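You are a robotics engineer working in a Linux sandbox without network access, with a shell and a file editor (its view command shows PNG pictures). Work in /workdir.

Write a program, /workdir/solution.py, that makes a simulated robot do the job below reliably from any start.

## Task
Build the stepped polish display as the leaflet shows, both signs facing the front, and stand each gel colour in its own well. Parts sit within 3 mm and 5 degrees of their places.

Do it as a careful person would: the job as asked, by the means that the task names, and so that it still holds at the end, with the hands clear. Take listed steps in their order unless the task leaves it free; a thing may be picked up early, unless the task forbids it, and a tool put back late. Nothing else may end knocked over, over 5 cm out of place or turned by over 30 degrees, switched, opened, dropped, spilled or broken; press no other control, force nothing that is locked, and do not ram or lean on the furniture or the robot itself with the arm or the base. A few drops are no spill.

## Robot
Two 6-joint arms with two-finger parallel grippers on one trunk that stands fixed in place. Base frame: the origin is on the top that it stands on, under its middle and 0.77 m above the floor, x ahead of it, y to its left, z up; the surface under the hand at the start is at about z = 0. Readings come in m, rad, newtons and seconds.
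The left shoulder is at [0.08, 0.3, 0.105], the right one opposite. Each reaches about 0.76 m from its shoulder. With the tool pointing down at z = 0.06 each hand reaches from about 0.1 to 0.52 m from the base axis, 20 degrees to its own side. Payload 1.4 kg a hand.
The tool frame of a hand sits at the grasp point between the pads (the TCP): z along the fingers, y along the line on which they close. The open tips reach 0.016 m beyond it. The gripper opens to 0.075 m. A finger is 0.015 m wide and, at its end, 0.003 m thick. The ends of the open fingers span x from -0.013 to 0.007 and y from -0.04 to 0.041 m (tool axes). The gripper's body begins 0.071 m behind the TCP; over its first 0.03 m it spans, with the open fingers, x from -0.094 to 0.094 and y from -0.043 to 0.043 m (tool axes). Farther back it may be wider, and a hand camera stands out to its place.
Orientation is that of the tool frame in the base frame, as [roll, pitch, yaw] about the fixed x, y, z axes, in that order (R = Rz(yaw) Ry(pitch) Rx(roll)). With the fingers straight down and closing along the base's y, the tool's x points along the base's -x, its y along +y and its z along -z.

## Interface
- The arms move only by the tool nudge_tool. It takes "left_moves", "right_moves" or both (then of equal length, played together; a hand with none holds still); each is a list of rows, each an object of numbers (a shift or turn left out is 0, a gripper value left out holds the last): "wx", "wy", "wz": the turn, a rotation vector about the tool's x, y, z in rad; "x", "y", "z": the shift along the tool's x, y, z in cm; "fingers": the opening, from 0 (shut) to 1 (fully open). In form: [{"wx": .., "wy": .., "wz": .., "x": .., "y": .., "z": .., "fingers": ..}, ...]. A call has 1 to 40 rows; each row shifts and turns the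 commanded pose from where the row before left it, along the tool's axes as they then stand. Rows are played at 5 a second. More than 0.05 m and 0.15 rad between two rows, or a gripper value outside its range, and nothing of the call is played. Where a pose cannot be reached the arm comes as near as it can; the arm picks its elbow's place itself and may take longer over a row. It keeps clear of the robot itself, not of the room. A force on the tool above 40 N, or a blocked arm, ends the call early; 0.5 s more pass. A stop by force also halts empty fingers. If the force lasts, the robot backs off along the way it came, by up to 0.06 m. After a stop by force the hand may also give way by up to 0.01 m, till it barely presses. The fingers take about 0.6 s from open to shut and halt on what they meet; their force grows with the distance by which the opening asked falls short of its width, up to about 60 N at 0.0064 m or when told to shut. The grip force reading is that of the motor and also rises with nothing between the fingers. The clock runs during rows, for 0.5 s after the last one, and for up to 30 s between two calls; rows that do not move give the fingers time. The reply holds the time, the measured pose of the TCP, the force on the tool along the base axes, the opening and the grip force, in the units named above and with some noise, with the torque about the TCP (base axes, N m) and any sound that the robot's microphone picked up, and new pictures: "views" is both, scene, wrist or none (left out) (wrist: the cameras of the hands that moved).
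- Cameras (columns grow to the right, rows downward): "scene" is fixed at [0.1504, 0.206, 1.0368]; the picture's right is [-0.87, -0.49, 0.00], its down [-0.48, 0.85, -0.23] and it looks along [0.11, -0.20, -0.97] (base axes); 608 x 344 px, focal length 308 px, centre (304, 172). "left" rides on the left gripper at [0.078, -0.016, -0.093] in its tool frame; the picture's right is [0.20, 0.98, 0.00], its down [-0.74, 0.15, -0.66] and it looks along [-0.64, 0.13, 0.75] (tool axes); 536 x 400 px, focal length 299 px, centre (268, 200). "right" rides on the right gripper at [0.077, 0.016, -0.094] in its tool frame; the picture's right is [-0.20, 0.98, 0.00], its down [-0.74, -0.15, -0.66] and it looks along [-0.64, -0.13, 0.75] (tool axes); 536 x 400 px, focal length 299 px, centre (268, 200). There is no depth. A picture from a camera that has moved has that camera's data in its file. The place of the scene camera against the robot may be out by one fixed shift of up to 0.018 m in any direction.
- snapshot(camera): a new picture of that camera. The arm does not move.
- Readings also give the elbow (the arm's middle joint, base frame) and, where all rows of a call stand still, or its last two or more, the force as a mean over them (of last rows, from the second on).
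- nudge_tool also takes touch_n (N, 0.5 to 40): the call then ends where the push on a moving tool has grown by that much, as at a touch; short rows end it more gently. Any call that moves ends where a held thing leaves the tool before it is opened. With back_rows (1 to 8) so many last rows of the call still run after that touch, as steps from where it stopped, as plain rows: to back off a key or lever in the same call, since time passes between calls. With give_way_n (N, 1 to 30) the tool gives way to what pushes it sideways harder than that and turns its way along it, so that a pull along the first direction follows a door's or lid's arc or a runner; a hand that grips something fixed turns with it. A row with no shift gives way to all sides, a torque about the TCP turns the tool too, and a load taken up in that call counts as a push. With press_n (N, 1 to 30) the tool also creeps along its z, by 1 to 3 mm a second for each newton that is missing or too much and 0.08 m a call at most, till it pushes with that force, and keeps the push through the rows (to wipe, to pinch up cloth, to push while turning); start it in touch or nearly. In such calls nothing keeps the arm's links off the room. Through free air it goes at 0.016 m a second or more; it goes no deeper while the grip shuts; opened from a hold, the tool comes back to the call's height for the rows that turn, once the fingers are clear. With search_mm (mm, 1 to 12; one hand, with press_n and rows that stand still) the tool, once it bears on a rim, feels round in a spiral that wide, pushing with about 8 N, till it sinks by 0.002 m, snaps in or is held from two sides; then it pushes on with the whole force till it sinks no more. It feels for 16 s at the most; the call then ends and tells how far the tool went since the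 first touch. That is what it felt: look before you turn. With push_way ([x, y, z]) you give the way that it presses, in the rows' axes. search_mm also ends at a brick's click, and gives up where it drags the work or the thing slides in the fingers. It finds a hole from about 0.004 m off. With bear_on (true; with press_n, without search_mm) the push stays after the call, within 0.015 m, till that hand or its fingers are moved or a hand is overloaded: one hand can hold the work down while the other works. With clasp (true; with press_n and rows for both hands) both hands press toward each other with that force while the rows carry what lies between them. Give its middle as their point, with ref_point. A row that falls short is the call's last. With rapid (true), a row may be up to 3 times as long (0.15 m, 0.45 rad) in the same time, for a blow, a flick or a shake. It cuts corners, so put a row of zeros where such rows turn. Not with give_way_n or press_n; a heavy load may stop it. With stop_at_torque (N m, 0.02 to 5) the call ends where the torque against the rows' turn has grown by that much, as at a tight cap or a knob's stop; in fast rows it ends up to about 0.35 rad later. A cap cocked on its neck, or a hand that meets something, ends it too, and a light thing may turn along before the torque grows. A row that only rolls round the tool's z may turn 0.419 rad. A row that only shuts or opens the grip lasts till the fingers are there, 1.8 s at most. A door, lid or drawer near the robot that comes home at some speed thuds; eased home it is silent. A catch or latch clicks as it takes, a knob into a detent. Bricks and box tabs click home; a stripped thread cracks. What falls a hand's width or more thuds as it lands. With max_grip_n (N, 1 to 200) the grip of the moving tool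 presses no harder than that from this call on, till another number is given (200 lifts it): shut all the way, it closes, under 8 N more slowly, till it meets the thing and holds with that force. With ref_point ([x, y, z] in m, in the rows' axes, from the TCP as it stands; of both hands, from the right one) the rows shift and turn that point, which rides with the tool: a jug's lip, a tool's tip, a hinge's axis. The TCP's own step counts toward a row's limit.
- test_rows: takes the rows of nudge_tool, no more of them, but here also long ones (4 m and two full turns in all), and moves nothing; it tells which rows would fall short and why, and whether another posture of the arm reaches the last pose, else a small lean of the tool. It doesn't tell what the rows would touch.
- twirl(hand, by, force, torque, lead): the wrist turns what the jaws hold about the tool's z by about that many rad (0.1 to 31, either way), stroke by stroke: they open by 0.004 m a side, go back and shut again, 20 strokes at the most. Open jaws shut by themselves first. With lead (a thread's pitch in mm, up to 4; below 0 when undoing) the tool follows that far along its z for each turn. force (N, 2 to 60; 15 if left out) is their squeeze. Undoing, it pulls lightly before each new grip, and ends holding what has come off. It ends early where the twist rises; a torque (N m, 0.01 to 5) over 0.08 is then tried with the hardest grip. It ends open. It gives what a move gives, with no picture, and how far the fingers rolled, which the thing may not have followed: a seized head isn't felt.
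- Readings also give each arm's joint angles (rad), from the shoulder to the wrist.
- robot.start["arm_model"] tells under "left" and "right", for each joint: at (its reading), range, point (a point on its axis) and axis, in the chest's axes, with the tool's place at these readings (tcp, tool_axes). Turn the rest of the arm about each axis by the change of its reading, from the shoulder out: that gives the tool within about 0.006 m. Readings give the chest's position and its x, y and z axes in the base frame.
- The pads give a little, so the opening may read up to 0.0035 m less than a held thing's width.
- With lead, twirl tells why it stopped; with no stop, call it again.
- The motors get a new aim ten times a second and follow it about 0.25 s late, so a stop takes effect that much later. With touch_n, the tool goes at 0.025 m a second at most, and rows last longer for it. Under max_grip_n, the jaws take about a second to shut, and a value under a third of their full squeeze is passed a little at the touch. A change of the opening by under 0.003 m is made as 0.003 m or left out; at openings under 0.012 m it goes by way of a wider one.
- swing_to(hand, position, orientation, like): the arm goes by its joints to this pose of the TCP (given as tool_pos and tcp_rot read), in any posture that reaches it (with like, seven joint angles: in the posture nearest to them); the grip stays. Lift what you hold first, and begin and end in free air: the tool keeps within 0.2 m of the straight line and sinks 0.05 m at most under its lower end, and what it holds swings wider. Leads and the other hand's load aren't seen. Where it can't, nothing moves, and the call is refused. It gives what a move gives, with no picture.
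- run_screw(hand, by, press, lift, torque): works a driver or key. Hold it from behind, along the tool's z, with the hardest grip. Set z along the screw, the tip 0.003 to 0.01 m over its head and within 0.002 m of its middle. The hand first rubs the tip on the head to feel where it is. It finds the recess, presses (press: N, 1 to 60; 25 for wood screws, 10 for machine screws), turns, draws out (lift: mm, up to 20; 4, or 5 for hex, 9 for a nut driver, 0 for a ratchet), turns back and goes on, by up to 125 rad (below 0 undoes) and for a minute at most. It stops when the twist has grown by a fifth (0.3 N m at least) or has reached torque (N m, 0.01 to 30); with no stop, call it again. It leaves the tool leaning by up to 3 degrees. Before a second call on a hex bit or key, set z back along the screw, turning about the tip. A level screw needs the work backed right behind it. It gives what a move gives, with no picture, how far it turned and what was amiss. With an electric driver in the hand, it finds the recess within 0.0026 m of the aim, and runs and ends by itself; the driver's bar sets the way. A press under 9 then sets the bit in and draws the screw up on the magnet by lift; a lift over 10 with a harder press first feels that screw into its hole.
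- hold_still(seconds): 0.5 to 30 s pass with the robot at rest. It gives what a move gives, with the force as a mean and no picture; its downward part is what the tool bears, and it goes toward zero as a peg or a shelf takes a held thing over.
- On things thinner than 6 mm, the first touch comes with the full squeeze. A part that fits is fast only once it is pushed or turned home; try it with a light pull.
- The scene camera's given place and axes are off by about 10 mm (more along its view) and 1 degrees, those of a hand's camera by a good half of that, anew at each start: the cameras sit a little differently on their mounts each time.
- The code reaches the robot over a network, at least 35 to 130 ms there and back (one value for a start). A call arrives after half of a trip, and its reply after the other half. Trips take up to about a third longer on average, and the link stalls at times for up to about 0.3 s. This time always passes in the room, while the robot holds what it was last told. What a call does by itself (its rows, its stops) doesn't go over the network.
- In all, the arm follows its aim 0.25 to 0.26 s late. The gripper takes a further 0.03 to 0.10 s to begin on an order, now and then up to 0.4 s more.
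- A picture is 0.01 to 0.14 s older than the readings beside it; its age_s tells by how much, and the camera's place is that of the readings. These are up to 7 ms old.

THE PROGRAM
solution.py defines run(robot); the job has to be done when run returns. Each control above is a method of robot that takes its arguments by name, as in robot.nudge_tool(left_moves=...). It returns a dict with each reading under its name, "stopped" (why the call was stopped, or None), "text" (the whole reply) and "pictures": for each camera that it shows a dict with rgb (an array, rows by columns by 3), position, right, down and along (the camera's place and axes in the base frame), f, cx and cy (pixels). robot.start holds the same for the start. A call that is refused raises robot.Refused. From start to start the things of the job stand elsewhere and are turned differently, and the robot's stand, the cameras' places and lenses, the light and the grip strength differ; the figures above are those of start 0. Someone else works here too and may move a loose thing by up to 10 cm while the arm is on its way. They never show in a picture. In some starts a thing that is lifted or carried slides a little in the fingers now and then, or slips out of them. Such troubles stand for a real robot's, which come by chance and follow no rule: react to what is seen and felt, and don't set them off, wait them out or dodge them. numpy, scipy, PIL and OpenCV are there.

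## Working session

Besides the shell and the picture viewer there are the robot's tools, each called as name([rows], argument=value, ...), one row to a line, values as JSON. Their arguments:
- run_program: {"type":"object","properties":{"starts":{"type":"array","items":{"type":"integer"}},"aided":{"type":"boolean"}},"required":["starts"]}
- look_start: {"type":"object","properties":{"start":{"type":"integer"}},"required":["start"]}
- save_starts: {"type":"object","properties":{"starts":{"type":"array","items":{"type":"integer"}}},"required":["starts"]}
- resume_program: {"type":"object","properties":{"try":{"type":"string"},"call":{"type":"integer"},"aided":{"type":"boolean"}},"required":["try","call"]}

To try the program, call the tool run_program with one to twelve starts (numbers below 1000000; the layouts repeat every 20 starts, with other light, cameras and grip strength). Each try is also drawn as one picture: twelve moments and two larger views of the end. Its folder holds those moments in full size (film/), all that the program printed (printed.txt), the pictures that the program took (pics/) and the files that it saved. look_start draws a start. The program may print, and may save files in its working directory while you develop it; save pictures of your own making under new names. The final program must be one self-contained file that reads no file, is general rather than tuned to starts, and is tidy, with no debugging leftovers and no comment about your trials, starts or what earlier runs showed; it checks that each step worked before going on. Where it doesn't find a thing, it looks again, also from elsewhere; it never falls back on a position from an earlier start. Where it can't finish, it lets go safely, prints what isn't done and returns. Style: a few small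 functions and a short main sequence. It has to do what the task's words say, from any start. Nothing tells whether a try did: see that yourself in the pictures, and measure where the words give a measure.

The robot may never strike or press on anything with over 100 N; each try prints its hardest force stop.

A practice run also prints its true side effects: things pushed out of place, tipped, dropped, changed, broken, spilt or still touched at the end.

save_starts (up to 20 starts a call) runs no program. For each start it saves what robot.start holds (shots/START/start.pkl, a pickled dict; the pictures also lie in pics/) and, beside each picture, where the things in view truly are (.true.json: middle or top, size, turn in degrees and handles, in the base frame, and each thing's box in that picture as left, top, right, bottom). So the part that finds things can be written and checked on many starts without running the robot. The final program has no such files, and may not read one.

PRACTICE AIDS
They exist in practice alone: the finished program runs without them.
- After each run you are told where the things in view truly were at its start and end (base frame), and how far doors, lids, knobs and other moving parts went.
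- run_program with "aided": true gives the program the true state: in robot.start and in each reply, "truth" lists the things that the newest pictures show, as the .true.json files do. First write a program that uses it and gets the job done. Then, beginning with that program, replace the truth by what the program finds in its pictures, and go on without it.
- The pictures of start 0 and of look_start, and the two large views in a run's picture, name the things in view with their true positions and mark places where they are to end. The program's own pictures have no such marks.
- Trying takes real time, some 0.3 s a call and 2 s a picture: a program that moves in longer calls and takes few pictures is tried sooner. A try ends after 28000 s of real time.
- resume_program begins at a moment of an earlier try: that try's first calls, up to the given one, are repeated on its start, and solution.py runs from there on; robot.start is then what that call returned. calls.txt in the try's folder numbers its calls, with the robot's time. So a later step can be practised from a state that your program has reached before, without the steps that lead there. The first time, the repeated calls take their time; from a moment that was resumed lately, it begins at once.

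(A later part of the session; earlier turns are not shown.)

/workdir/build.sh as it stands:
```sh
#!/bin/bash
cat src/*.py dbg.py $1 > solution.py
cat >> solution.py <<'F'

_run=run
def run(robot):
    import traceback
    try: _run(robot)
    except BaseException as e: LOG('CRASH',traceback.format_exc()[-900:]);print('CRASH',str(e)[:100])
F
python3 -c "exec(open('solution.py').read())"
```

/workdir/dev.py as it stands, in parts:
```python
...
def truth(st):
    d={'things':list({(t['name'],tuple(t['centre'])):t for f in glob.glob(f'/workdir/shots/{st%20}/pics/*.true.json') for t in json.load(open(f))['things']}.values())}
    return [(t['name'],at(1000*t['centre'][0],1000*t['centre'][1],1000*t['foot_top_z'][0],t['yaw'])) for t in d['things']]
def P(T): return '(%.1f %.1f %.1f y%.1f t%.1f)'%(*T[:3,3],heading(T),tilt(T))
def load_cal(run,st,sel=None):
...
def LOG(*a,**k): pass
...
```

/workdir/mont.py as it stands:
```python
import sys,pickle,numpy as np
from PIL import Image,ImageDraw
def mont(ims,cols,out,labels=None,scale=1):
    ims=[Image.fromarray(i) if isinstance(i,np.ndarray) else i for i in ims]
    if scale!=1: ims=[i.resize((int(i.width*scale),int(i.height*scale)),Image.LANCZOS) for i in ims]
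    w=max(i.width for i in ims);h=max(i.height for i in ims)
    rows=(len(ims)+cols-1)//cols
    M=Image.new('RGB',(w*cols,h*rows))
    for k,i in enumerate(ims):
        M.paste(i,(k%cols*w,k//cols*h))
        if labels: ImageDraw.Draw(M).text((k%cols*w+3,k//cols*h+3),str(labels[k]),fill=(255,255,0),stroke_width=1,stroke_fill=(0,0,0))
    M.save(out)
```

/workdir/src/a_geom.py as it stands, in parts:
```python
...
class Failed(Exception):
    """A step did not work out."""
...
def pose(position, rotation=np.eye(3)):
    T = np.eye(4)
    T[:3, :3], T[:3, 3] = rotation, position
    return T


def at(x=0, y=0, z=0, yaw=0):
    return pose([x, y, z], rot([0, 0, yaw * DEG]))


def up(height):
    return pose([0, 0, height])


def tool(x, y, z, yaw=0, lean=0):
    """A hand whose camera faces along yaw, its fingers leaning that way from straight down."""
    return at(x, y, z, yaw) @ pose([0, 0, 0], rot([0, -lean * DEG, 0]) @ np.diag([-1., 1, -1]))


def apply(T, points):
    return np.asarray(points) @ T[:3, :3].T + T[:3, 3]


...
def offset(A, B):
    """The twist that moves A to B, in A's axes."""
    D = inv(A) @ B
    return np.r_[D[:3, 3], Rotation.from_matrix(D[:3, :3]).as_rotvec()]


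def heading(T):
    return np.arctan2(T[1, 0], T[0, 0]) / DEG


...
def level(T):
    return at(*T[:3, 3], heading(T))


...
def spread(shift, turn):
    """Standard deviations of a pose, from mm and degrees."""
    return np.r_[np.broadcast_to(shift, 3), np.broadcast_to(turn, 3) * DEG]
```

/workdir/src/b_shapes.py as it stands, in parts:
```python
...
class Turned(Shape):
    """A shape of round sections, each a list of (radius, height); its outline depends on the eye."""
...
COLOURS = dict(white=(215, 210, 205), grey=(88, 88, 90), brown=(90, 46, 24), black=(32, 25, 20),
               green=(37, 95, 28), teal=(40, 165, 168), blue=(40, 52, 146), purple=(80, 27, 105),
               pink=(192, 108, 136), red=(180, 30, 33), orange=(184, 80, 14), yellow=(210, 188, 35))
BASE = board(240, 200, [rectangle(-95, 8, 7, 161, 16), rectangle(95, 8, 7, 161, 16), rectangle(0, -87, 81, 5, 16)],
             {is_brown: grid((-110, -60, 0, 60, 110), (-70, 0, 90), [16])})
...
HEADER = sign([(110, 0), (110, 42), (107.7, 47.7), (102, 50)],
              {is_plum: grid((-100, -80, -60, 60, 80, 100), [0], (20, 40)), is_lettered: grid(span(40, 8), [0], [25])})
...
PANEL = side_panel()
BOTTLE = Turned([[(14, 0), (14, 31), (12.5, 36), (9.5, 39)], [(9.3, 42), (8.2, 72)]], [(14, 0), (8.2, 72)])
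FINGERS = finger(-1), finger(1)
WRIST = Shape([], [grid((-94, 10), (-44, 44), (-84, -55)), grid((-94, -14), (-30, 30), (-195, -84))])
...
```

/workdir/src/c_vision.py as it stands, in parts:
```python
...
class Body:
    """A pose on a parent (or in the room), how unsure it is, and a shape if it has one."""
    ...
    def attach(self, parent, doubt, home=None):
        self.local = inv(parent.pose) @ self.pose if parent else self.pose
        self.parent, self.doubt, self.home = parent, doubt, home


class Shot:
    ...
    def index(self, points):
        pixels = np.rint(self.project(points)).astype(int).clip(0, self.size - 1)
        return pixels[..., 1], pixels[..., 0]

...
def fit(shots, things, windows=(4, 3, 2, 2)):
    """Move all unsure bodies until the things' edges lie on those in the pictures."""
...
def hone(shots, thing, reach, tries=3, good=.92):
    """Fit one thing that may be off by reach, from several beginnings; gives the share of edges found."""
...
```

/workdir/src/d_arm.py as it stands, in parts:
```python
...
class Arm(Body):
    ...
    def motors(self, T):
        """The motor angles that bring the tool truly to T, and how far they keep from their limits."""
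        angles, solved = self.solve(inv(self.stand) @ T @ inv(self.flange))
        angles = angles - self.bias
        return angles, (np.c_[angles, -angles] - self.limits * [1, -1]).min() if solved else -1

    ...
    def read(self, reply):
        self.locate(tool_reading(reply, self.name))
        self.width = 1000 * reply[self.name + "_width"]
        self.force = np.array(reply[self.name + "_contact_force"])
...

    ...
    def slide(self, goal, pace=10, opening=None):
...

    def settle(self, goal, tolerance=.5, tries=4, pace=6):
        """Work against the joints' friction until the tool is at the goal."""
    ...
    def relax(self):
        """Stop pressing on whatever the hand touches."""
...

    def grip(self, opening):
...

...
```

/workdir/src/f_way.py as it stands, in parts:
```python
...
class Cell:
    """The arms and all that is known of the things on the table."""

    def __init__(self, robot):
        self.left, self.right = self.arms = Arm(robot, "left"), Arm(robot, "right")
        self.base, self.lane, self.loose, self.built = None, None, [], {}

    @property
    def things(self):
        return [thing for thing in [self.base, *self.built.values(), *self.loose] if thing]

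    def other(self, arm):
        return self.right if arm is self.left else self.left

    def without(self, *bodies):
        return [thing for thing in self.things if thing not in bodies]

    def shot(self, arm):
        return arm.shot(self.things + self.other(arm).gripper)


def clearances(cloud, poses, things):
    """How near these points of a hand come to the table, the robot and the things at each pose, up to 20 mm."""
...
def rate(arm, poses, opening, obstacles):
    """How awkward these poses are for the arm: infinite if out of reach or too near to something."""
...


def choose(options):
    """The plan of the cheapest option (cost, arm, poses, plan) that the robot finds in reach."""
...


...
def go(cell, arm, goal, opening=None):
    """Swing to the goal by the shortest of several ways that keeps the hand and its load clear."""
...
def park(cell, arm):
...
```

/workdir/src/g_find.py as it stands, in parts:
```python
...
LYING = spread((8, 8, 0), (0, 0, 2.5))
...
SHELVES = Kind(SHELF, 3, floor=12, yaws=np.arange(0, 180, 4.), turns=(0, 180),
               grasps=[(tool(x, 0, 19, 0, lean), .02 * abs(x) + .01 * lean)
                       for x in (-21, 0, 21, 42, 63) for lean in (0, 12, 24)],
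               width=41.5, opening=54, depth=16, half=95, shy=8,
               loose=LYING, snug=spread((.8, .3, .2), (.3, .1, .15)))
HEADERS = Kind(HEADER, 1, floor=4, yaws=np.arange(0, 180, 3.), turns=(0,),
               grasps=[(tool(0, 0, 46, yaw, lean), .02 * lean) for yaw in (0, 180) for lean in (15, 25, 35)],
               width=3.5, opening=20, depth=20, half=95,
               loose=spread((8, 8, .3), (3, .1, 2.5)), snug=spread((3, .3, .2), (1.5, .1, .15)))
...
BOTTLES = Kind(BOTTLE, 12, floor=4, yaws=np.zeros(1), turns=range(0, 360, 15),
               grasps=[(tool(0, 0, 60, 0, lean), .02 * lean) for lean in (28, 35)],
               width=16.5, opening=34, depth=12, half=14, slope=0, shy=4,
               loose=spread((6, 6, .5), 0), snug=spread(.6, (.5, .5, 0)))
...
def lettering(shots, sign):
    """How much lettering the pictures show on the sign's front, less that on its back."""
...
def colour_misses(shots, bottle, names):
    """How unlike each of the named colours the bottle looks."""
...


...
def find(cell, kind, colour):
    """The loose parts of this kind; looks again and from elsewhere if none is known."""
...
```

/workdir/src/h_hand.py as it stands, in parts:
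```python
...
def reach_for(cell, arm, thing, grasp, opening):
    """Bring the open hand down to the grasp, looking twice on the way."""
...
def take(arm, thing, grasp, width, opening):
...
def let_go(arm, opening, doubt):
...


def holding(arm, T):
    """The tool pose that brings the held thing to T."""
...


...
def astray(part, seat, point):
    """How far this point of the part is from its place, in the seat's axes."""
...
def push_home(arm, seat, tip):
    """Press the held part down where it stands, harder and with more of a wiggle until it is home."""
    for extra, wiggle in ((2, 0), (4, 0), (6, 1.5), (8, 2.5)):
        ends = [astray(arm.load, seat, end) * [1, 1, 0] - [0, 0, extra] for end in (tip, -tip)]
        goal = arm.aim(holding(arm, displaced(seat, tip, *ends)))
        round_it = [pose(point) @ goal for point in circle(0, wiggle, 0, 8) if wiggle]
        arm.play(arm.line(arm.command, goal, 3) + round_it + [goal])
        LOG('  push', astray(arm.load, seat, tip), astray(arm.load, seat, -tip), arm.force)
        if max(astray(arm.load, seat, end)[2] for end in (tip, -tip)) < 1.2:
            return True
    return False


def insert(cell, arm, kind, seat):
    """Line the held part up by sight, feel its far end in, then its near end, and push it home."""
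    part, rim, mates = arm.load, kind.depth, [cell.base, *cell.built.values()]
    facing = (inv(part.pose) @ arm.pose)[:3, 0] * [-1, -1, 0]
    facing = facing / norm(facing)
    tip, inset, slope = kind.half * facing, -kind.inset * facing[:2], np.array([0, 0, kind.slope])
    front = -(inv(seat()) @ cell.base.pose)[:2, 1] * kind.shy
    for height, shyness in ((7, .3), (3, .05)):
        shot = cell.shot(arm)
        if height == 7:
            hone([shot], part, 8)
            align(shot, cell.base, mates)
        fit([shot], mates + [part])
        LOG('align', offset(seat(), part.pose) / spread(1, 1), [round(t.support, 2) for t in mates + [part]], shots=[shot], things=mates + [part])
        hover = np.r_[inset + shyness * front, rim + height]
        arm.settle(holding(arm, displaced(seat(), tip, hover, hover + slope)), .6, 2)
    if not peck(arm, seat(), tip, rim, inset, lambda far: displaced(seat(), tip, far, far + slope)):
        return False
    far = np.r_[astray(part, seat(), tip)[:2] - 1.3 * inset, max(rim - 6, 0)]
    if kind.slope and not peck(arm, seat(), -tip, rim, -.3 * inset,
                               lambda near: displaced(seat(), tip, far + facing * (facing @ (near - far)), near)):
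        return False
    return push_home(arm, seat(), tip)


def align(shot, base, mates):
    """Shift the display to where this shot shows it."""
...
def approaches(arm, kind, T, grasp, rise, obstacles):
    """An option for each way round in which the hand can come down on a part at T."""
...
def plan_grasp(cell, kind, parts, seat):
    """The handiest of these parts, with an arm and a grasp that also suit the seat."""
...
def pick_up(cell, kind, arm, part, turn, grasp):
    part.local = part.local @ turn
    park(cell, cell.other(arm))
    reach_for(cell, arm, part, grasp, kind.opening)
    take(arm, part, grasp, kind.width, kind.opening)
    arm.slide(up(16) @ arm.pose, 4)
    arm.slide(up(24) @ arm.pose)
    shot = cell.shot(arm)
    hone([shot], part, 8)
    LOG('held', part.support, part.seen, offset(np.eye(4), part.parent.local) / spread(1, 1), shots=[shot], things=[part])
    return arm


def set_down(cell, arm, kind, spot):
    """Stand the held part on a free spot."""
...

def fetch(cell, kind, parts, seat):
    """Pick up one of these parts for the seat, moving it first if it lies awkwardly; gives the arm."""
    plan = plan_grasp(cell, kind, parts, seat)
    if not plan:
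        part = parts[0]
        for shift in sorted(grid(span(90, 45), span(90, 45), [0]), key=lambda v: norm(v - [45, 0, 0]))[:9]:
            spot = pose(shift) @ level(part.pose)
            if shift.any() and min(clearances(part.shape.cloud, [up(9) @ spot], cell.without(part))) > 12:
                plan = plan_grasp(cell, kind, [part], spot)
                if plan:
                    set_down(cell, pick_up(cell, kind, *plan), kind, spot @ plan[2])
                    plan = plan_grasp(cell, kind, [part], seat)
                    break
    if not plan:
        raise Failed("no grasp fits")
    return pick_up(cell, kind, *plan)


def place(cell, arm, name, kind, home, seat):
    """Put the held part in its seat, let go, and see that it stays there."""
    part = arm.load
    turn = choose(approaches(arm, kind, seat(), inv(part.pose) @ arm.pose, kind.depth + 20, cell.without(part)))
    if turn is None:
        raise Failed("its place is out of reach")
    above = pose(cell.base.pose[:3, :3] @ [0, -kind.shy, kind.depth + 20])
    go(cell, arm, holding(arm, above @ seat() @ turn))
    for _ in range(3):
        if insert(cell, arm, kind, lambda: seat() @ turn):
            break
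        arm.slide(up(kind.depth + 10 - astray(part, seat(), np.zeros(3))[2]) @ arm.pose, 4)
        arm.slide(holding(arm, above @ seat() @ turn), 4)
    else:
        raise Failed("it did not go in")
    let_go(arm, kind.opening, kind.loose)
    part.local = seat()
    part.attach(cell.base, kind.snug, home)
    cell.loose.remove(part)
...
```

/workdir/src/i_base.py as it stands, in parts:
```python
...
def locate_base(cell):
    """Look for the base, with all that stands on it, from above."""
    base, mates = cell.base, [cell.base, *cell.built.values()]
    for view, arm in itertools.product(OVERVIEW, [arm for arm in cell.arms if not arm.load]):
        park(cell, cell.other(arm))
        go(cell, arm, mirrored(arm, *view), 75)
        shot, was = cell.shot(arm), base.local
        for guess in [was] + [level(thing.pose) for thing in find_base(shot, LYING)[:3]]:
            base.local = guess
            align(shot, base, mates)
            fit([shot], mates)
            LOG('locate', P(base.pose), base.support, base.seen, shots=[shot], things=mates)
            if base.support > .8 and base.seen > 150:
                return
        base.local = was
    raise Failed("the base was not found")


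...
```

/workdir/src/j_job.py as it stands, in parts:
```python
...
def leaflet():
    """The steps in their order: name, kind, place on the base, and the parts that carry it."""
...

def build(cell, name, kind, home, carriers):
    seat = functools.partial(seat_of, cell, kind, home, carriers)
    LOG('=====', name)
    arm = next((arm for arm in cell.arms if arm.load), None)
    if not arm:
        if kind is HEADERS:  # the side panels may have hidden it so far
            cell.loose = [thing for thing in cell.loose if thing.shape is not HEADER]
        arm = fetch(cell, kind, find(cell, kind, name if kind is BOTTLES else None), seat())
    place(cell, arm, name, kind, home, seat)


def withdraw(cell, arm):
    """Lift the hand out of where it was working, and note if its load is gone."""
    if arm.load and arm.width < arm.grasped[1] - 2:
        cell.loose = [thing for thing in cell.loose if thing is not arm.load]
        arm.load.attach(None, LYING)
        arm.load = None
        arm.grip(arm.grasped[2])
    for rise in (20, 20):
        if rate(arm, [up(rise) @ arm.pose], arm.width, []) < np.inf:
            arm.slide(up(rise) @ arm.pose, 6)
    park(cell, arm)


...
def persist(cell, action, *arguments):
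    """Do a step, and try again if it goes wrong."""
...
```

View /workdir/start0/pics/000_scene.png

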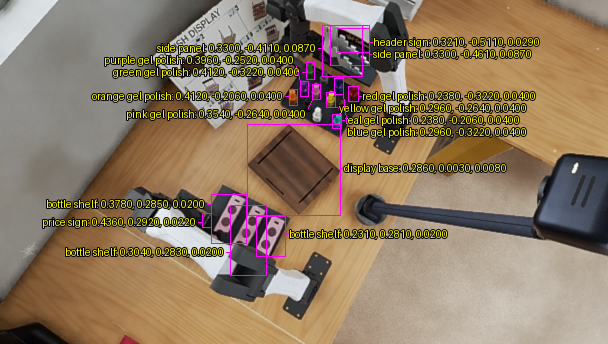

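View /workdir/runs/026_start10/film.png

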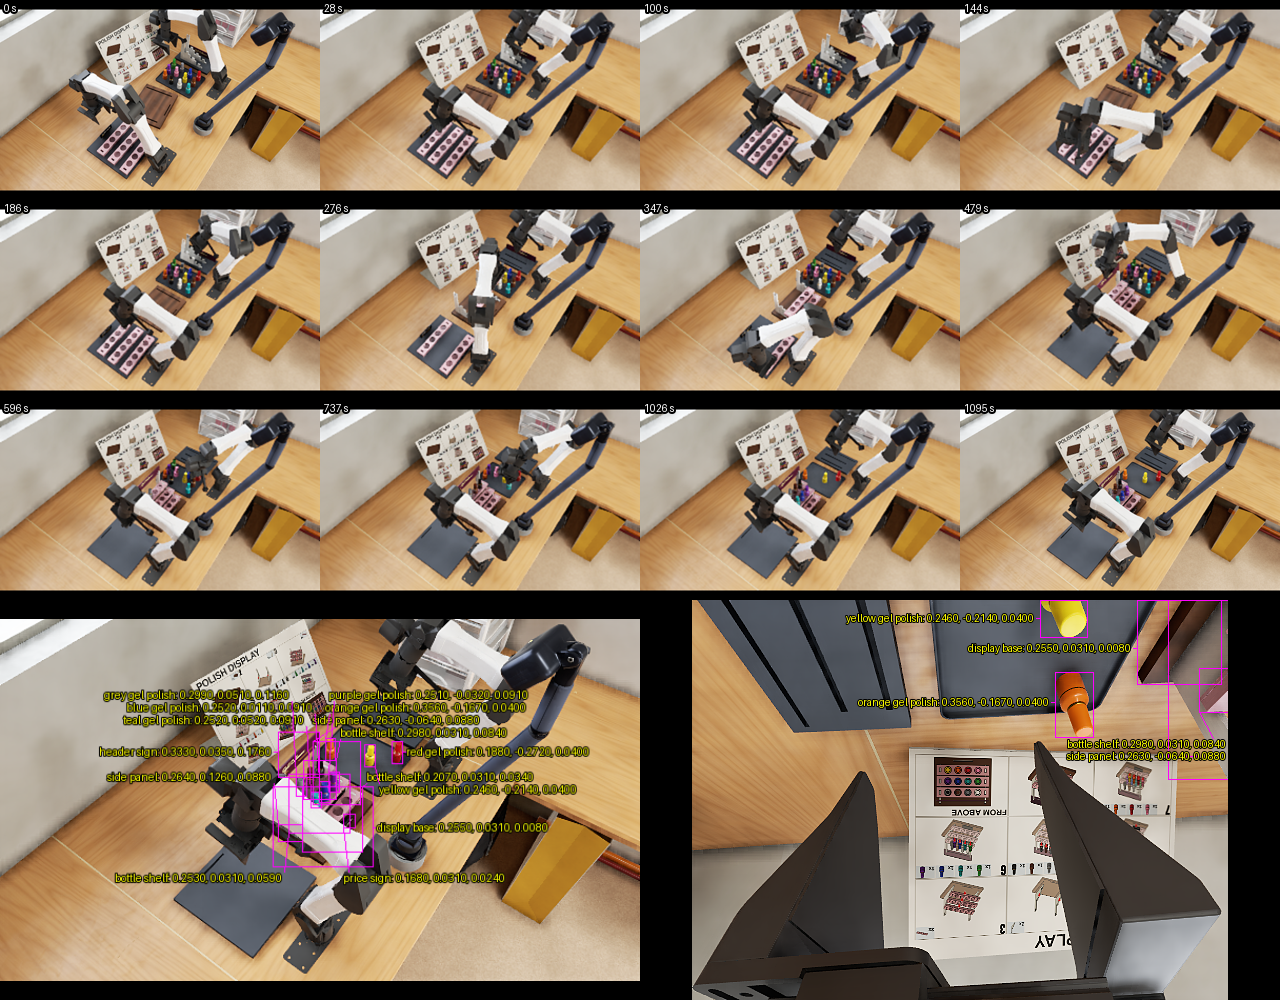

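```bash
cd /workdir; cat runs/026_start10/log.txt | cut -c1-170 | grep -v '^   [a-zA-Z]' | tail -32; cat f2.py; cat s6.py | head -60; cat ex11.py
```

```text
#119 locate (255.0 32.7 0.0 y-90.6 t0.0) 0.7 172
#120 locate (255.2 32.2 0.0 y-90.1 t0.0) 0.91 244
#121 found 
#122 found
 ===== red
 FAILED build no grasp fits
#123 locate (255.8 33.0 0.0 y-90.3 t0.0) 0.69 170
#124 locate (268.7 15.6 0.0 y178.1 t0.0) 0.2 205
#125 locate (252.4 33.9 0.0 y-87.7 t0.0) 0.41 167
#126 locate (270.9 6.2 0.0 y0.5 t0.0) 0.41 229
#127 locate (255.3 32.1 0.0 y-90.2 t0.0) 0.93 244
#128 found 
#129 found
 ===== red
 FAILED build no grasp fits
 CRASH Traceback (most recent call last):
  File "solution.py", line 1438, in run
    try: _run(robot)
         ~~~~^^^^^^^
  File "solution.py", line 1405, in run
    persist(cell, build, *step)
    ~~~~~~~^^^^^^^^^^^^^^^^^^^^
  File "solution.py", line 1395, in persist
    raise reason
  File "solution.py", line 1391, in persist
    return action(cell, *arguments)
  File "solution.py", line 1356, in build
    arm = fetch(cell, kind, find(cell, kind, name if kind is BOTTLES else None), seat())
  File "solution.py", line 1179, in fetch
    raise Failed("no grasp fits")
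<run_path>.Failed: no grasp fits

exec(open('dev.py').read())
for st in map(int,sys.argv[1:]):
    arms,log,base=load_cal(20,st)
    cell=Cell.__new__(Cell);cell.arms=arms;cell.left,cell.right=arms;cell.base=Body(base,LYING,BASE);cell.loose=[];cell.built={}
    t=time.time()
    for arm in arms[::-1]:
        arm.doubt=spread(1.5,.35)
        identify(cell,[arm.still(p) for p in log[arm.name][6:]],arm.side)
    T=truth(st);o=[]
    for b in cell.loose:
        n,U=min(T,key=lambda x:norm((x[1]-b.pose)[:3,3]));e=norm((U-b.pose)[:3,3])
        o.append('%s %.2f '%(NAME(b),b.merit)+('' if b.colour and (e>30 or b.colour in n) else '%s e%.0f y%.0f'%(n[:5],e,wrap(heading(U)-heading(b.pose)))))
    print(st,len(o),'%.0fs'%(time.time()-t),*o,sep='|')
exec(open('dev.py').read())
run='026_start10';pics=pics_of(run)
r=R();r.start=pickle.load(open('shots/10/start.pkl','rb'));arm=Arm(r,'right')
own=[p for p in pics if 'right' in p['file']]
calibrate_camera(arm,own[1:13:2])
print(offset(arm.mount,arm.camera.local))
ims=[]
NEW=Turned([[(14, 0), (14, 31), (12.5, 36), (9.5, 39)], [(9.3, 42), (8.2, 72)]], [(14, .4),(14.2,23.4),(14.2,24.6),(9.8,39),(9.8,42),(8.2, 71.8)])
for k,lean in ((55,35),(61,35),(67,35),(75,35),(81,35),(87,28),(93,28),(105,28)):
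    p=pic_for(run,pics,k)
    for f,side in zip(arm.fingers,(-1,1)): f.local=at(y=side*8.7)
    shot=arm.recall(p)
    for shape in (BOTTLE,NEW):
        jaws=Body(np.eye(4),IN_JAWS,parent=arm);b=Body(inv(tool(0,0,60,0,lean)),shape=shape,parent=jaws)
        hone([shot],b,8);print(k,'%.2f'%b.support,offset(inv(tool(0,0,60,0,lean)),inv(arm.pose)@b.pose)/spread(1,1))
    ims.append(overlay(shot,[b],3)[40:800,600:950,::-1])
cv2.imwrite('v/m.png',cv2.resize(np.vstack([np.hstack(ims[:4]),np.hstack(ims[4:])]),None,fx=.8,fy=.8,interpolation=cv2.INTER_AREA))
def run(robot):
    cell=Cell(robot);arm=cell.left;log=[]
    for a in cell.arms: park(cell,a)
    for v in SURVEY:
        arm.travel(mirrored(arm,*v));log.append(arm.picture())
    park(cell,arm)
    # bottle column seen from the free lane, low down
    for z,lean in ((150,40),(110,45),(85,50),(70,52),(58,52)):
        arm.travel(tool(185,-108,z,-78,lean)) if z>100 else arm.slide(tool(185,-108,z,-78,lean))
        log.append(arm.picture())
    arm.slide(tool(185,-108,150,-78,40))
    pickle.dump((dict(robot.start),log),open('log.pkl','wb'))
```

```bash
cd /workdir; grep -A18 '===== header' runs/026_start10/log.txt | cut -c1-120 | tail -12;  grep -A40 '===== header' runs/026_start10/log.txt | grep push; grep push runs/026_start10/log.txt | head -40
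cat > t1.py <<'E'
exec(open('dev.py').read())
arms,log,base=load_cal(20,102)
arm=arms[1]
things=[Body(T,shape=BOTTLE) for n,T in truth(102) if 'gel' in n]
for t in things: print(P(t.pose))
b=min(things,key=lambda t:norm(t.pose[:2,3]-[80,-300]));print(P(b.pose))
for lean in (-12,0,10,20,28):
    o=[(round(c,1),round(heading(t))) for c,_,_,t in approaches(arm,BOTTLES,b.pose,tool(0,0,60,0,lean),50,[t for t in things if t is not b]) if c<np.inf]
    print(lean,o)
print(arm.limits)
E
OMP_NUM_THREADS=1 python3 t1.py
```

```text
   purple (362.0 -213.0 3.8 y0.0 t0.0) 0.79 
   orange (356.2 -165.5 3.6 y0.0 t0.0) 0.76 
   grey (303.4 -270.7 3.6 y0.0 t0.0) 0.73 
   teal (187.7 -154.5 4.0 y0.0 t0.0) 0.73 
   brown (187.3 -211.8 3.9 y0.0 t0.0) 0.69 
   black (303.9 -154.4 3.7 y0.0 t0.0) 0.65 
   white (244.8 -153.6 3.9 y0.0 t0.0) 0.64 
   HEADER (281.2 -460.5 4.0 y178.4 t0.9) 0.85
 chose right -4.95 (281.2 -461.2 50.0 y177.8 t145.0)
#39 reach (279.1 -461.4 4.0 y178.4 t1.1) 0.97 109
#40 reach (278.1 -463.3 4.0 y178.7 t0.9) 0.93 123
 take 3.1 [-0.43  0.29 -0.76  0.03 -0.25 -0.08]
   push [-1.13  1.17  1.36] [-1.14  0.66  0.99] [0.3 1.3 1.4]
   push [-2.29  1.08  1.25] [-2.3   0.68  0.68] [0.2 0.2 1.9]
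   push [-2.64 -0.22  1.5 ] [-2.65 -0.28 -0.52] [1.  0.3 2. ]
   push [-1.86  0.33  1.42] [-1.87 -0.15 -0.72] [-1.  -0.6  1.2]
   push [0.84 0.83 0.7 ] [0.84 0.93 1.83] [0.3 0.  0.9]
   push [-0.35  0.75  0.47] [-0.35  1.04  0.84] [0.7 0.3 1. ]
   push [-0.33  1.12  0.7 ] [-0.32  1.12  0.83] [-1.1 -0.2 -0.1]
   push [-1.08  0.73  0.15] [-0.13  0.74  1.28] [-0.6  0.1  2.9]
   push [-1.15  1.58 -0.57] [0.11 1.58 0.1 ] [-1.6  0.   4.2]
   push [-0.24  0.44  0.82] [-0.24  0.75  1.05] [-0.2 -0.8  0.2]
   push [0.61 1.5  0.14] [0.61 1.74 0.66] [-1.  -0.6  1.1]
   push [1.07 0.61 0.51] [ 1.07  0.65 -0.03] [ 0.1 -0.9  1.7]
   push [-1.13  1.17  1.36] [-1.14  0.66  0.99] [0.3 1.3 1.4]
   push [-2.29  1.08  1.25] [-2.3   0.68  0.68] [0.2 0.2 1.9]
   push [-2.64 -0.22  1.5 ] [-2.65 -0.28 -0.52] [1.  0.3 2. ]
   push [-1.86  0.33  1.42] [-1.87 -0.15 -0.72] [-1.  -0.6  1.2]
   push [0.84 0.83 0.7 ] [0.84 0.93 1.83] [0.3 0.  0.9]
   push [-0.35  0.75  0.47] [-0.35  1.04  0.84] [0.7 0.3 1. ]
   push [ 0.34 -0.11 -0.15] [ 0.34 -0.02  0.27] [-0.1 -0.6  3.2]
   push [1.33 0.72 0.75] [1.33 0.74 0.79] [0.1 1.  2.1]
   push [ 1.01 -0.21  0.22] [ 1.01 -0.17  0.24] [-0.3  0.5  2.5]
   push [ 2.07 -0.67 -1.01] [ 2.07 -0.62 -0.99] [0.5 0.5 0.6]
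   push [1.91 1.7  0.56] [1.91 1.63 0.45] [ 0.1 -0.7 -0.2]
   push [ 1.92 -0.29 -0.91] [ 1.92 -0.26 -1.01] [ 0.   0.5 -0.2]
   push [ 1.31 -0.03 -0.61] [ 1.31  0.07 -0.62] [-0.3 -0.2  0.4]
   push [1.5  0.41 0.61] [1.5  0.41 0.52] [-0.4  0.4  0. ]
   push [ 1.39  1.14 -0.45] [ 1.39  1.18 -0.41] [ 1.3 -0.1  0.1]
   push [1.02 1.12 0.51] [1.02 1.2  0.4 ] [-0.2  0.9  0.5]
(304.0 -214.0 4.0 y-90.0 t0.0)
(188.0 -272.0 4.0 y-90.0 t0.0)
(377.0 -160.0 4.0 y147.0 t0.0)
(246.0 -214.0 4.0 y-90.0 t0.0)
(362.0 -272.0 4.0 y-90.0 t0.0)
(188.0 -156.0 4.0 y-90.0 t0.0)
(246.0 -272.0 4.0 y-90.0 t0.0)
(362.0 -214.0 4.0 y-90.0 t0.0)
(188.0 -272.0 4.0 y-90.0 t0.0)
-12 [(np.float64(-0.5), 15), (np.float64(-1.2), 30), (np.float64(-1.1), 45), (np.float64(-0.6), 60), (np.float64(-1.0), 75), (np.float64(-1.9), 90), (np.float64(-0.8), 150), (np.float64(-1.9), 165), (np.float64(-1.0), 180), (np.float64(-0.4), -165)]
0 [(np.float64(-0.5), 15), (np.float64(-0.7), 30), (np.float64(-1.4), 45), (np.float64(-2.0), 60), (np.float64(-2.2), 75), (np.float64(-1.2), 165), (np.float64(-0.5), 180), (np.float64(-0.4), -165)]
10 [(np.float64(-0.4), 15), (np.float64(-1.2), 60), (np.float64(-0.2), -165)]
20 [(np.float64(-0.3), 15)]
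28 []
[[-2.58  3.02]
 [-1.54  2.06]
 [ 0.03  3.05]
 [-1.54  1.54]
 [ 0.03  3.11]
 [-2.06  2.06]]
```

```bash
cd /workdir; python3 - <<'E'
import re
def sub(f,a,b):
    s=open(f).read(); assert s.count(a)==1,(f,a,s.count(a)); open(f,'w').write(s.replace(a,b))
sub('src/b_shapes.py',"BOTTLE = Turned([[(14, 0), (14, 31), (12.5, 36), (9.5, 39)], [(9.3, 42), (8.2, 72)]], [(14, 0), (8.2, 72)])",
"BOTTLE = Turned([[(14, 0), (14, 31), (12.5, 36), (9.5, 39)], [(9.3, 42), (8.2, 72)]],\n                [(14, .4), (14.2, 23.4), (14.2, 24.6), (9.8, 39), (9.8, 42), (8.2, 71.8)])")
E
OMP_NUM_THREADS=1 python3 f2.py 101 102 104 106 > /tmp/a.txt & OMP_NUM_THREADS=1 python3 f2.py 108 109 113 > /tmp/b.txt; wait; cat /tmp/a.txt /tmp/b.txt
```

```text
101|19|21s|PANEL 0.68 side  e1 y0|PANEL 0.52 side  e2 y-0|pink 0.81 |teal 0.72 |white 0.72 |orange 0.70 |blue 0.69 |yellow 0.69 |red 0.67 |grey 0.64 |brown 0.64 |black 0.63 |purple 0.61 |green 0.56 |HEADER 0.54 heade e2 y0|SHELF 0.94 bottl e0 y180|SHELF 0.85 bottl e1 y179|SHELF 0.83 bottl e1 y179|PRICE 0.67 price e0 y-0
102|19|20s|PANEL 0.72 side  e1 y-0|PANEL 0.63 side  e1 y-1|orange 0.78 |pink 0.77 |blue 0.76 |yellow 0.74 |teal 0.70 |red 0.70 |brown 0.67 |green 0.66 |grey 0.65 |white 0.65 |purple 0.64 |black 0.59 |HEADER 0.72 heade e5 y-0|SHELF 0.93 bottl e1 y180|SHELF 0.91 bottl e2 y-180|SHELF 0.88 bottl e1 y-180|PRICE 0.75 price e1 y0
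104|19|18s|PANEL 0.70 side  e2 y0|PANEL 0.69 side  e2 y0|yellow 0.77 |pink 0.73 |red 0.73 |blue 0.70 |teal 0.70 |brown 0.68 |white 0.67 |purple 0.64 |black 0.63 |orange 0.61 |green 0.60 |grey 0.60 |HEADER 0.72 heade e9 y0|SHELF 0.97 bottl e1 y-180|SHELF 0.95 bottl e1 y180|SHELF 0.88 bottl e2 y-180|PRICE 0.66 price e1 y0
106|18|20s|PANEL 0.63 side  e1 y1|PANEL 0.57 side  e2 y2|blue 0.75 |yellow 0.66 |pink 0.65 |orange 0.62 |green 0.62 |red 0.62 |white 0.60 |teal 0.59 |purple 0.59 |grey 0.59 |black 0.57 |brown 0.55 |SHELF 0.91 bottl e2 y180|SHELF 0.91 bottl e3 y-180|SHELF 0.83 bottl e2 y180|PRICE 0.52 price e3 y0
108|19|13s|PANEL 0.60 side  e1 y-0|PANEL 0.51 side  e7 y1|yellow 0.82 |red 0.77 |pink 0.76 |brown 0.74 |white 0.74 |blue 0.73 |teal 0.69 |orange 0.69 |black 0.66 |green 0.64 |grey 0.62 |purple 0.55 |HEADER 0.63 heade e7 y-0|SHELF 0.97 bottl e2 y-180|SHELF 0.96 bottl e2 y180|SHELF 0.89 bottl e2 y-180|PRICE 0.62 price e1 y0
109|19|19s|PANEL 0.73 side  e0 y0|PANEL 0.72 side  e1 y1|yellow 0.78 |red 0.76 |pink 0.74 |teal 0.72 |blue 0.71 |white 0.71 |orange 0.70 |brown 0.69 |black 0.66 |green 0.64 |grey 0.63 |purple 0.60 |HEADER 0.75 heade e23 y0|SHELF 0.95 bottl e1 y-1|SHELF 0.94 bottl e1 y-180|SHELF 0.88 bottl e0 y180|PRICE 0.57 price e1 y-0
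113|19|17s|PANEL 0.62 side  e1 y0|PANEL 0.51 side  e1 y-1|yellow 0.76 |teal 0.72 |brown 0.69 |pink 0.68 |red 0.67 |white 0.67 |blue 0.66 |purple 0.62 |black 0.61 |grey 0.58 |orange 0.55 |green 0.55 |HEADER 0.45 heade e4 y2|SHELF 0.94 bottl e2 y-180|SHELF 0.90 bottl e2 y180|SHELF 0.88 bottl e2 y180|PRICE 0.64 price e2 y-0
```

```bash
cd /workdir; cp -r src src_v2; python3 - <<'E'
def sub(f,a,b):
    s=open(f).read(); assert s.count(a)==1,(f,a,s.count(a)); open(f,'w').write(s.replace(a,b))
sub('src/g_find.py',"grasps=[(tool(0, 0, 60, 0, lean), .02 * lean) for lean in (28, 35)],",
 "grasps=[(tool(0, 0, 60, 0, lean), .1 * abs(lean - 30)) for lean in (0, 28, 35)],")
sub('src/f_way.py',"self.base, self.lane, self.loose, self.built = None, None, [], {}",
 "self.base, self.lane, self.loose, self.built, self.vacated = None, None, [], {}, []")
sub('src/f_way.py','''    def other(self, arm):''','''    @property
    def display(self):
        return [self.base, *self.built.values()]

    def other(self, arm):''')
f='src/h_hand.py'
sub(f,'''    for extra, wiggle in ((2, 0), (4, 0), (6, 1.5), (8, 2.5)):''','''    for extra, wiggle, gap in ((2, 0, 1.2), (4, 0, 1.6), (6, 1.5, 2), (8, 2.5, 2.5)):''')
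sub(f,"for end in (tip, -tip)) < 1.2:","for end in (tip, -tip)) < gap:")
sub(f,"arm.load, kind.depth, [cell.base, *cell.built.values()]","arm.load, kind.depth, cell.display")
s=open(f).read()
a=s.index('def fetch(')
s=s[:a]+'''def fetch(cell, kind, parts, seat):
    """Pick up one of these parts for the seat, moving it first if it lies awkwardly; gives the arm."""
    plan, part = plan_grasp(cell, kind, parts, seat), parts[0]
    spots = [spot for shape, spot in cell.vacated if shape is kind.shape and kind in (SHELVES, BOTTLES)]
    spots += [cell.base.pose @ at(x, -138) for x in (65, 0, -65) if kind is BOTTLES]
    for spot in sorted(spots, key=lambda spot: -norm(spot[:2, 3] - [80, -300]) if kind is BOTTLES else spot[0, 3]):
        if plan:
            break
        if min(clearances(part.shape.cloud, [up(13) @ spot], cell.without(part))) > 12:
            move = plan_grasp(cell, kind, [part], spot)
            if move:
                set_down(cell, pick_up(cell, kind, *move), kind, spot @ move[2])
                plan = plan_grasp(cell, kind, [part], seat)
    if not plan:
        raise Failed("no grasp fits")
    return pick_up(cell, kind, *plan)


def place(cell, arm, kind, seat):
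    """Put the held part in its seat and let go."""
    part = arm.load
    turn = choose(approaches(arm, kind, seat(), inv(part.pose) @ arm.pose, kind.depth + 20, cell.without(part)))
    if turn is None:
        raise Failed("its place is out of reach")
    above = pose(cell.base.pose[:3, :3] @ [0, -kind.shy, kind.depth + 20])
    go(cell, arm, holding(arm, above @ seat() @ turn))
    for _ in range(3):
        if insert(cell, arm, kind, lambda: seat() @ turn):
            let_go(arm, kind.opening, kind.loose)
            part.local = seat()
            arm.slide(up(kind.depth + 20) @ arm.pose, 8)
            return
        arm.slide(up(kind.depth + 10 - astray(part, seat(), np.zeros(3))[2]) @ arm.pose, 4)
        arm.slide(holding(arm, above @ seat() @ turn), 4)
    raise Failed("it did not go in")
'''
open(f,'w').write(s)
sub(f,'''    take(arm, part, grasp, kind.width, kind.opening)
    arm.slide(up(16)''','''    take(arm, part, grasp, kind.width, kind.opening)
    cell.vacated.append((kind.shape, level(part.pose)))
    arm.slide(up(16)''')
sub(f,'''things=[part])
    return arm''','''things=[part])
    LOG('colour', part.colour, sorted(zip(np.round(colour_misses([shot], part, COLOURS), 2), COLOURS))[:3]) if part.colour else 0
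    return arm''')
sub('src/i_base.py',"base, mates = cell.base, [cell.base, *cell.built.values()]","base, mates = cell.base, cell.display")
f='src/j_job.py'
s=open(f).read()
a=s.index('def build(');b=s.index('def withdraw(')
s=s[:a]+'''FRONT_VIEWS = tool(0, -20, 205, 90, 35), tool(-75, -75, 150, 50, 25), tool(75, -75, 150, 130, 25)


def view_display(cell, view):
    """A shot from this place over the base, with the display fitted to it."""
    T = cell.base.pose @ view
    arm = choose((rate(arm, [T], 20, cell.things) - arm.side * (T - cell.base.pose)[1, 3] / 20 - arm.side / 2, arm, [T], arm)
                 for arm in cell.arms)
    if not arm:
        raise Failed("the display cannot be looked at")
    park(cell, cell.other(arm))
    go(cell, arm, T, 20)
    shot = cell.shot(arm)
    align(shot, cell.base, cell.display)
    fit([shot], cell.display)
    LOG('view', arm.name, [round(t.support, 2) for t in cell.display], np.array([misfit(t) for t in cell.display[1:]]), shots=[shot], things=cell.display)
    return shot


def misfit(part):
    """How far a built part is from its place on the base."""
    middle = part.shape.corners.mean(0)
    return norm(apply(part.local, middle) - apply(part.home, middle))


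def sits(shot, part):
    hone([shot], part, 3)
    LOG('sits', part.support, part.seen, offset(part.home, part.local) / spread(1, 1), shots=[shot], things=[part])
    return part.support > .6 and misfit(part) < (10 if part.shape is HEADER else 2.6)


def build(cell, name, kind, home, carriers):
    """Fetch a part, put it in its place, and see that it stays there."""
    seat = functools.partial(seat_of, cell, kind, home, carriers)
    LOG('=====', name)
    arm = next((arm for arm in cell.arms if arm.load), None)
    if not arm:
        if kind is HEADERS:  # the side panels may have hidden it so far
            cell.loose = [thing for thing in cell.loose if thing.shape is not HEADER]
        arm = fetch(cell, kind, find(cell, kind, name if kind is BOTTLES else None), seat())
    part = arm.load
    place(cell, arm, kind, seat)
    part.attach(cell.base, kind.snug, home)
    cell.loose.remove(part)
    cell.built[name] = part
    shot = cell.shot(arm)
    fit([shot], cell.display)
    if not (sits(shot, part) or any(sits(view_display(cell, view), part) for view in FRONT_VIEWS)):
        cell.loose.append(cell.built.pop(name))
        part.attach(None, kind.loose)
        raise Failed("it does not sit in its place")


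def centre_header(cell):
    """Look at the header from the front and slide it along its slots until it is in the middle."""
    header = cell.built["header sign"]
    for _ in range(4):
        shot = view_display(cell, FRONT_VIEWS[0])
        hone([shot], header, 9, good=1)
        miss = offset(header.local, header.home)[0]
        LOG('header', miss, header.support, shots=[shot], things=cell.display)
        if abs(miss) < 1.3:
            header.doubt = spread(.3, (1.5, .1, .15))
            return
        plan = plan_grasp(cell, HEADERS, [header], header.pose)
        if not plan:
            break
        arm, grasp = plan[0], plan[3]
        park(cell, cell.other(arm))
        reach_for(cell, arm, header, grasp, HEADERS.opening)
        arm.grip(0)
        goal = pose(header.pose[:3, :3] @ [miss, 0, 1]) @ arm.pose
        arm.settle(goal, .4, 6, 3)
        LOG('slid', offset(goal, arm.pose) / spread(1, 1), arm.width)
        arm.relax()
        arm.grip(HEADERS.opening)
        header.local = header.home
        arm.slide(up(40) @ arm.pose, 8)
    raise Failed("the header is not in the middle")


def unconfirmed(cell):
    """The names of the parts that no view of the finished display shows as they should be."""
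    doubtful, shots = dict(cell.built), []
    for view in FRONT_VIEWS:
        shot = view_display(cell, view)
        for name, part in list(doubtful.items()):
            lettered = is_lettered not in part.shape.looks or lettering([shot], part) > 0
            LOG(' last', name, part.support, part.seen, misfit(part), lettering([shot], part) if is_lettered in part.shape.looks else '', sorted(zip(np.round(colour_misses([shot], part, COLOURS), 2), COLOURS))[:2] if part.colour else '')
            if part.support > .6 and misfit(part) < 3 and lettered:
                del doubtful[name]
    return list(doubtful)


'''+s[b:]
a=s.index('def run(')
s=s[:a]+'''def put_back(cell, arm):
    """Return the hand's load to where it was taken from."""
    place, _, opening = arm.grasped
    go(cell, arm, up(40) @ place)
    arm.settle(up(16) @ place, .6, 3)
    arm.slide(place, 3)
    let_go(arm, opening, LYING)


def finish(cell):
    """Leave both hands empty and clear of the work."""
    for arm in cell.arms:
        with contextlib.suppress(Failed, arm.robot.Refused):
            if arm.load:
                withdraw(cell, arm)
            if arm.load:
                put_back(cell, arm)
            withdraw(cell, arm)


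def run(robot):
    cell = Cell(robot)
    try:
        persist(cell, survey)
        for arm in cell.arms[::-1]:
            persist(cell, take_stock, arm)
        persist(cell, turn_base)
        for name, kind, home, carriers in leaflet():
            persist(cell, build, name, kind, home, carriers)
            if kind is HEADERS:
                persist(cell, centre_header)
        missing = persist(cell, unconfirmed)
    except (Failed, robot.Refused) as trouble:
        print("Stopped:", trouble)
        missing = [step[0] for step in leaflet() if step[0] not in cell.built]
    finish(cell)
    print("Not done: " + ", ".join(missing) if missing else "The display is finished.")
'''
open(f,'w').write(s)
E
cat > t2.py <<'E'
exec(open('dev.py').read())
arms,log,base=load_cal(20,102)
for y0 in (-40,0,30):
  b=Body(at(255,y0,0,-90),shape=BASE);things=[b]+[Body(h,shape=k.shape,parent=b) for n,k,h,c in leaflet()]
  for v in FRONT_VIEWS:
    print(y0,P(b.pose@v),[round(rate(a,[b.pose@v],20,things),2) for a in arms],[round(a.motors(b.pose@v)[1],2) for a in arms])
E
OMP_NUM_THREADS=1 python3 t2.py
```

```text
-40 (235.0 -40.0 205.0 y180.0 t145.0) [np.float64(-2.54), -3] [np.float64(0.11), np.float64(0.2)]
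-40 (180.0 35.0 150.0 y140.0 t155.0) [-3, inf] [np.float64(0.53), np.float64(-0.19)]
-40 (180.0 -115.0 150.0 y-140.0 t155.0) [inf, -3] [-1, np.float64(0.43)]
0 (235.0 -0.0 205.0 y180.0 t145.0) [np.float64(-2.89), np.float64(-2.78)] [np.float64(0.18), np.float64(0.16)]
0 (180.0 75.0 150.0 y140.0 t155.0) [-3, inf] [np.float64(0.51), np.float64(-0.31)]
0 (180.0 -75.0 150.0 y-140.0 t155.0) [inf, -3] [np.float64(-0.28), np.float64(0.47)]
30 (235.0 30.0 205.0 y180.0 t145.0) [-3, np.float64(-2.53)] [np.float64(0.21), np.float64(0.11)]
30 (180.0 105.0 150.0 y140.0 t155.0) [-3, inf] [np.float64(0.48), np.float64(-0.52)]
30 (180.0 -45.0 150.0 y-140.0 t155.0) [inf, -3] [np.float64(-0.18), np.float64(0.48)]
```

```bash
cd /workdir; python3 - <<'E'
def sub(f,a,b):
    s=open(f).read(); assert s.count(a)==1,(f,a,s.count(a)); open(f,'w').write(s.replace(a,b))
sub('src/j_job.py','''    arm = choose((rate(arm, [T], 20, cell.things) - arm.side * (T - cell.base.pose)[1, 3] / 20 - arm.side / 2, arm, [T], arm)
                 for arm in cell.arms)''','''    arm = choose((rate(arm, [T], 20, cell.things), arm, [T], arm) for arm in cell.arms)''')
E
./build.sh empty.py
```

```text
(no output)
```

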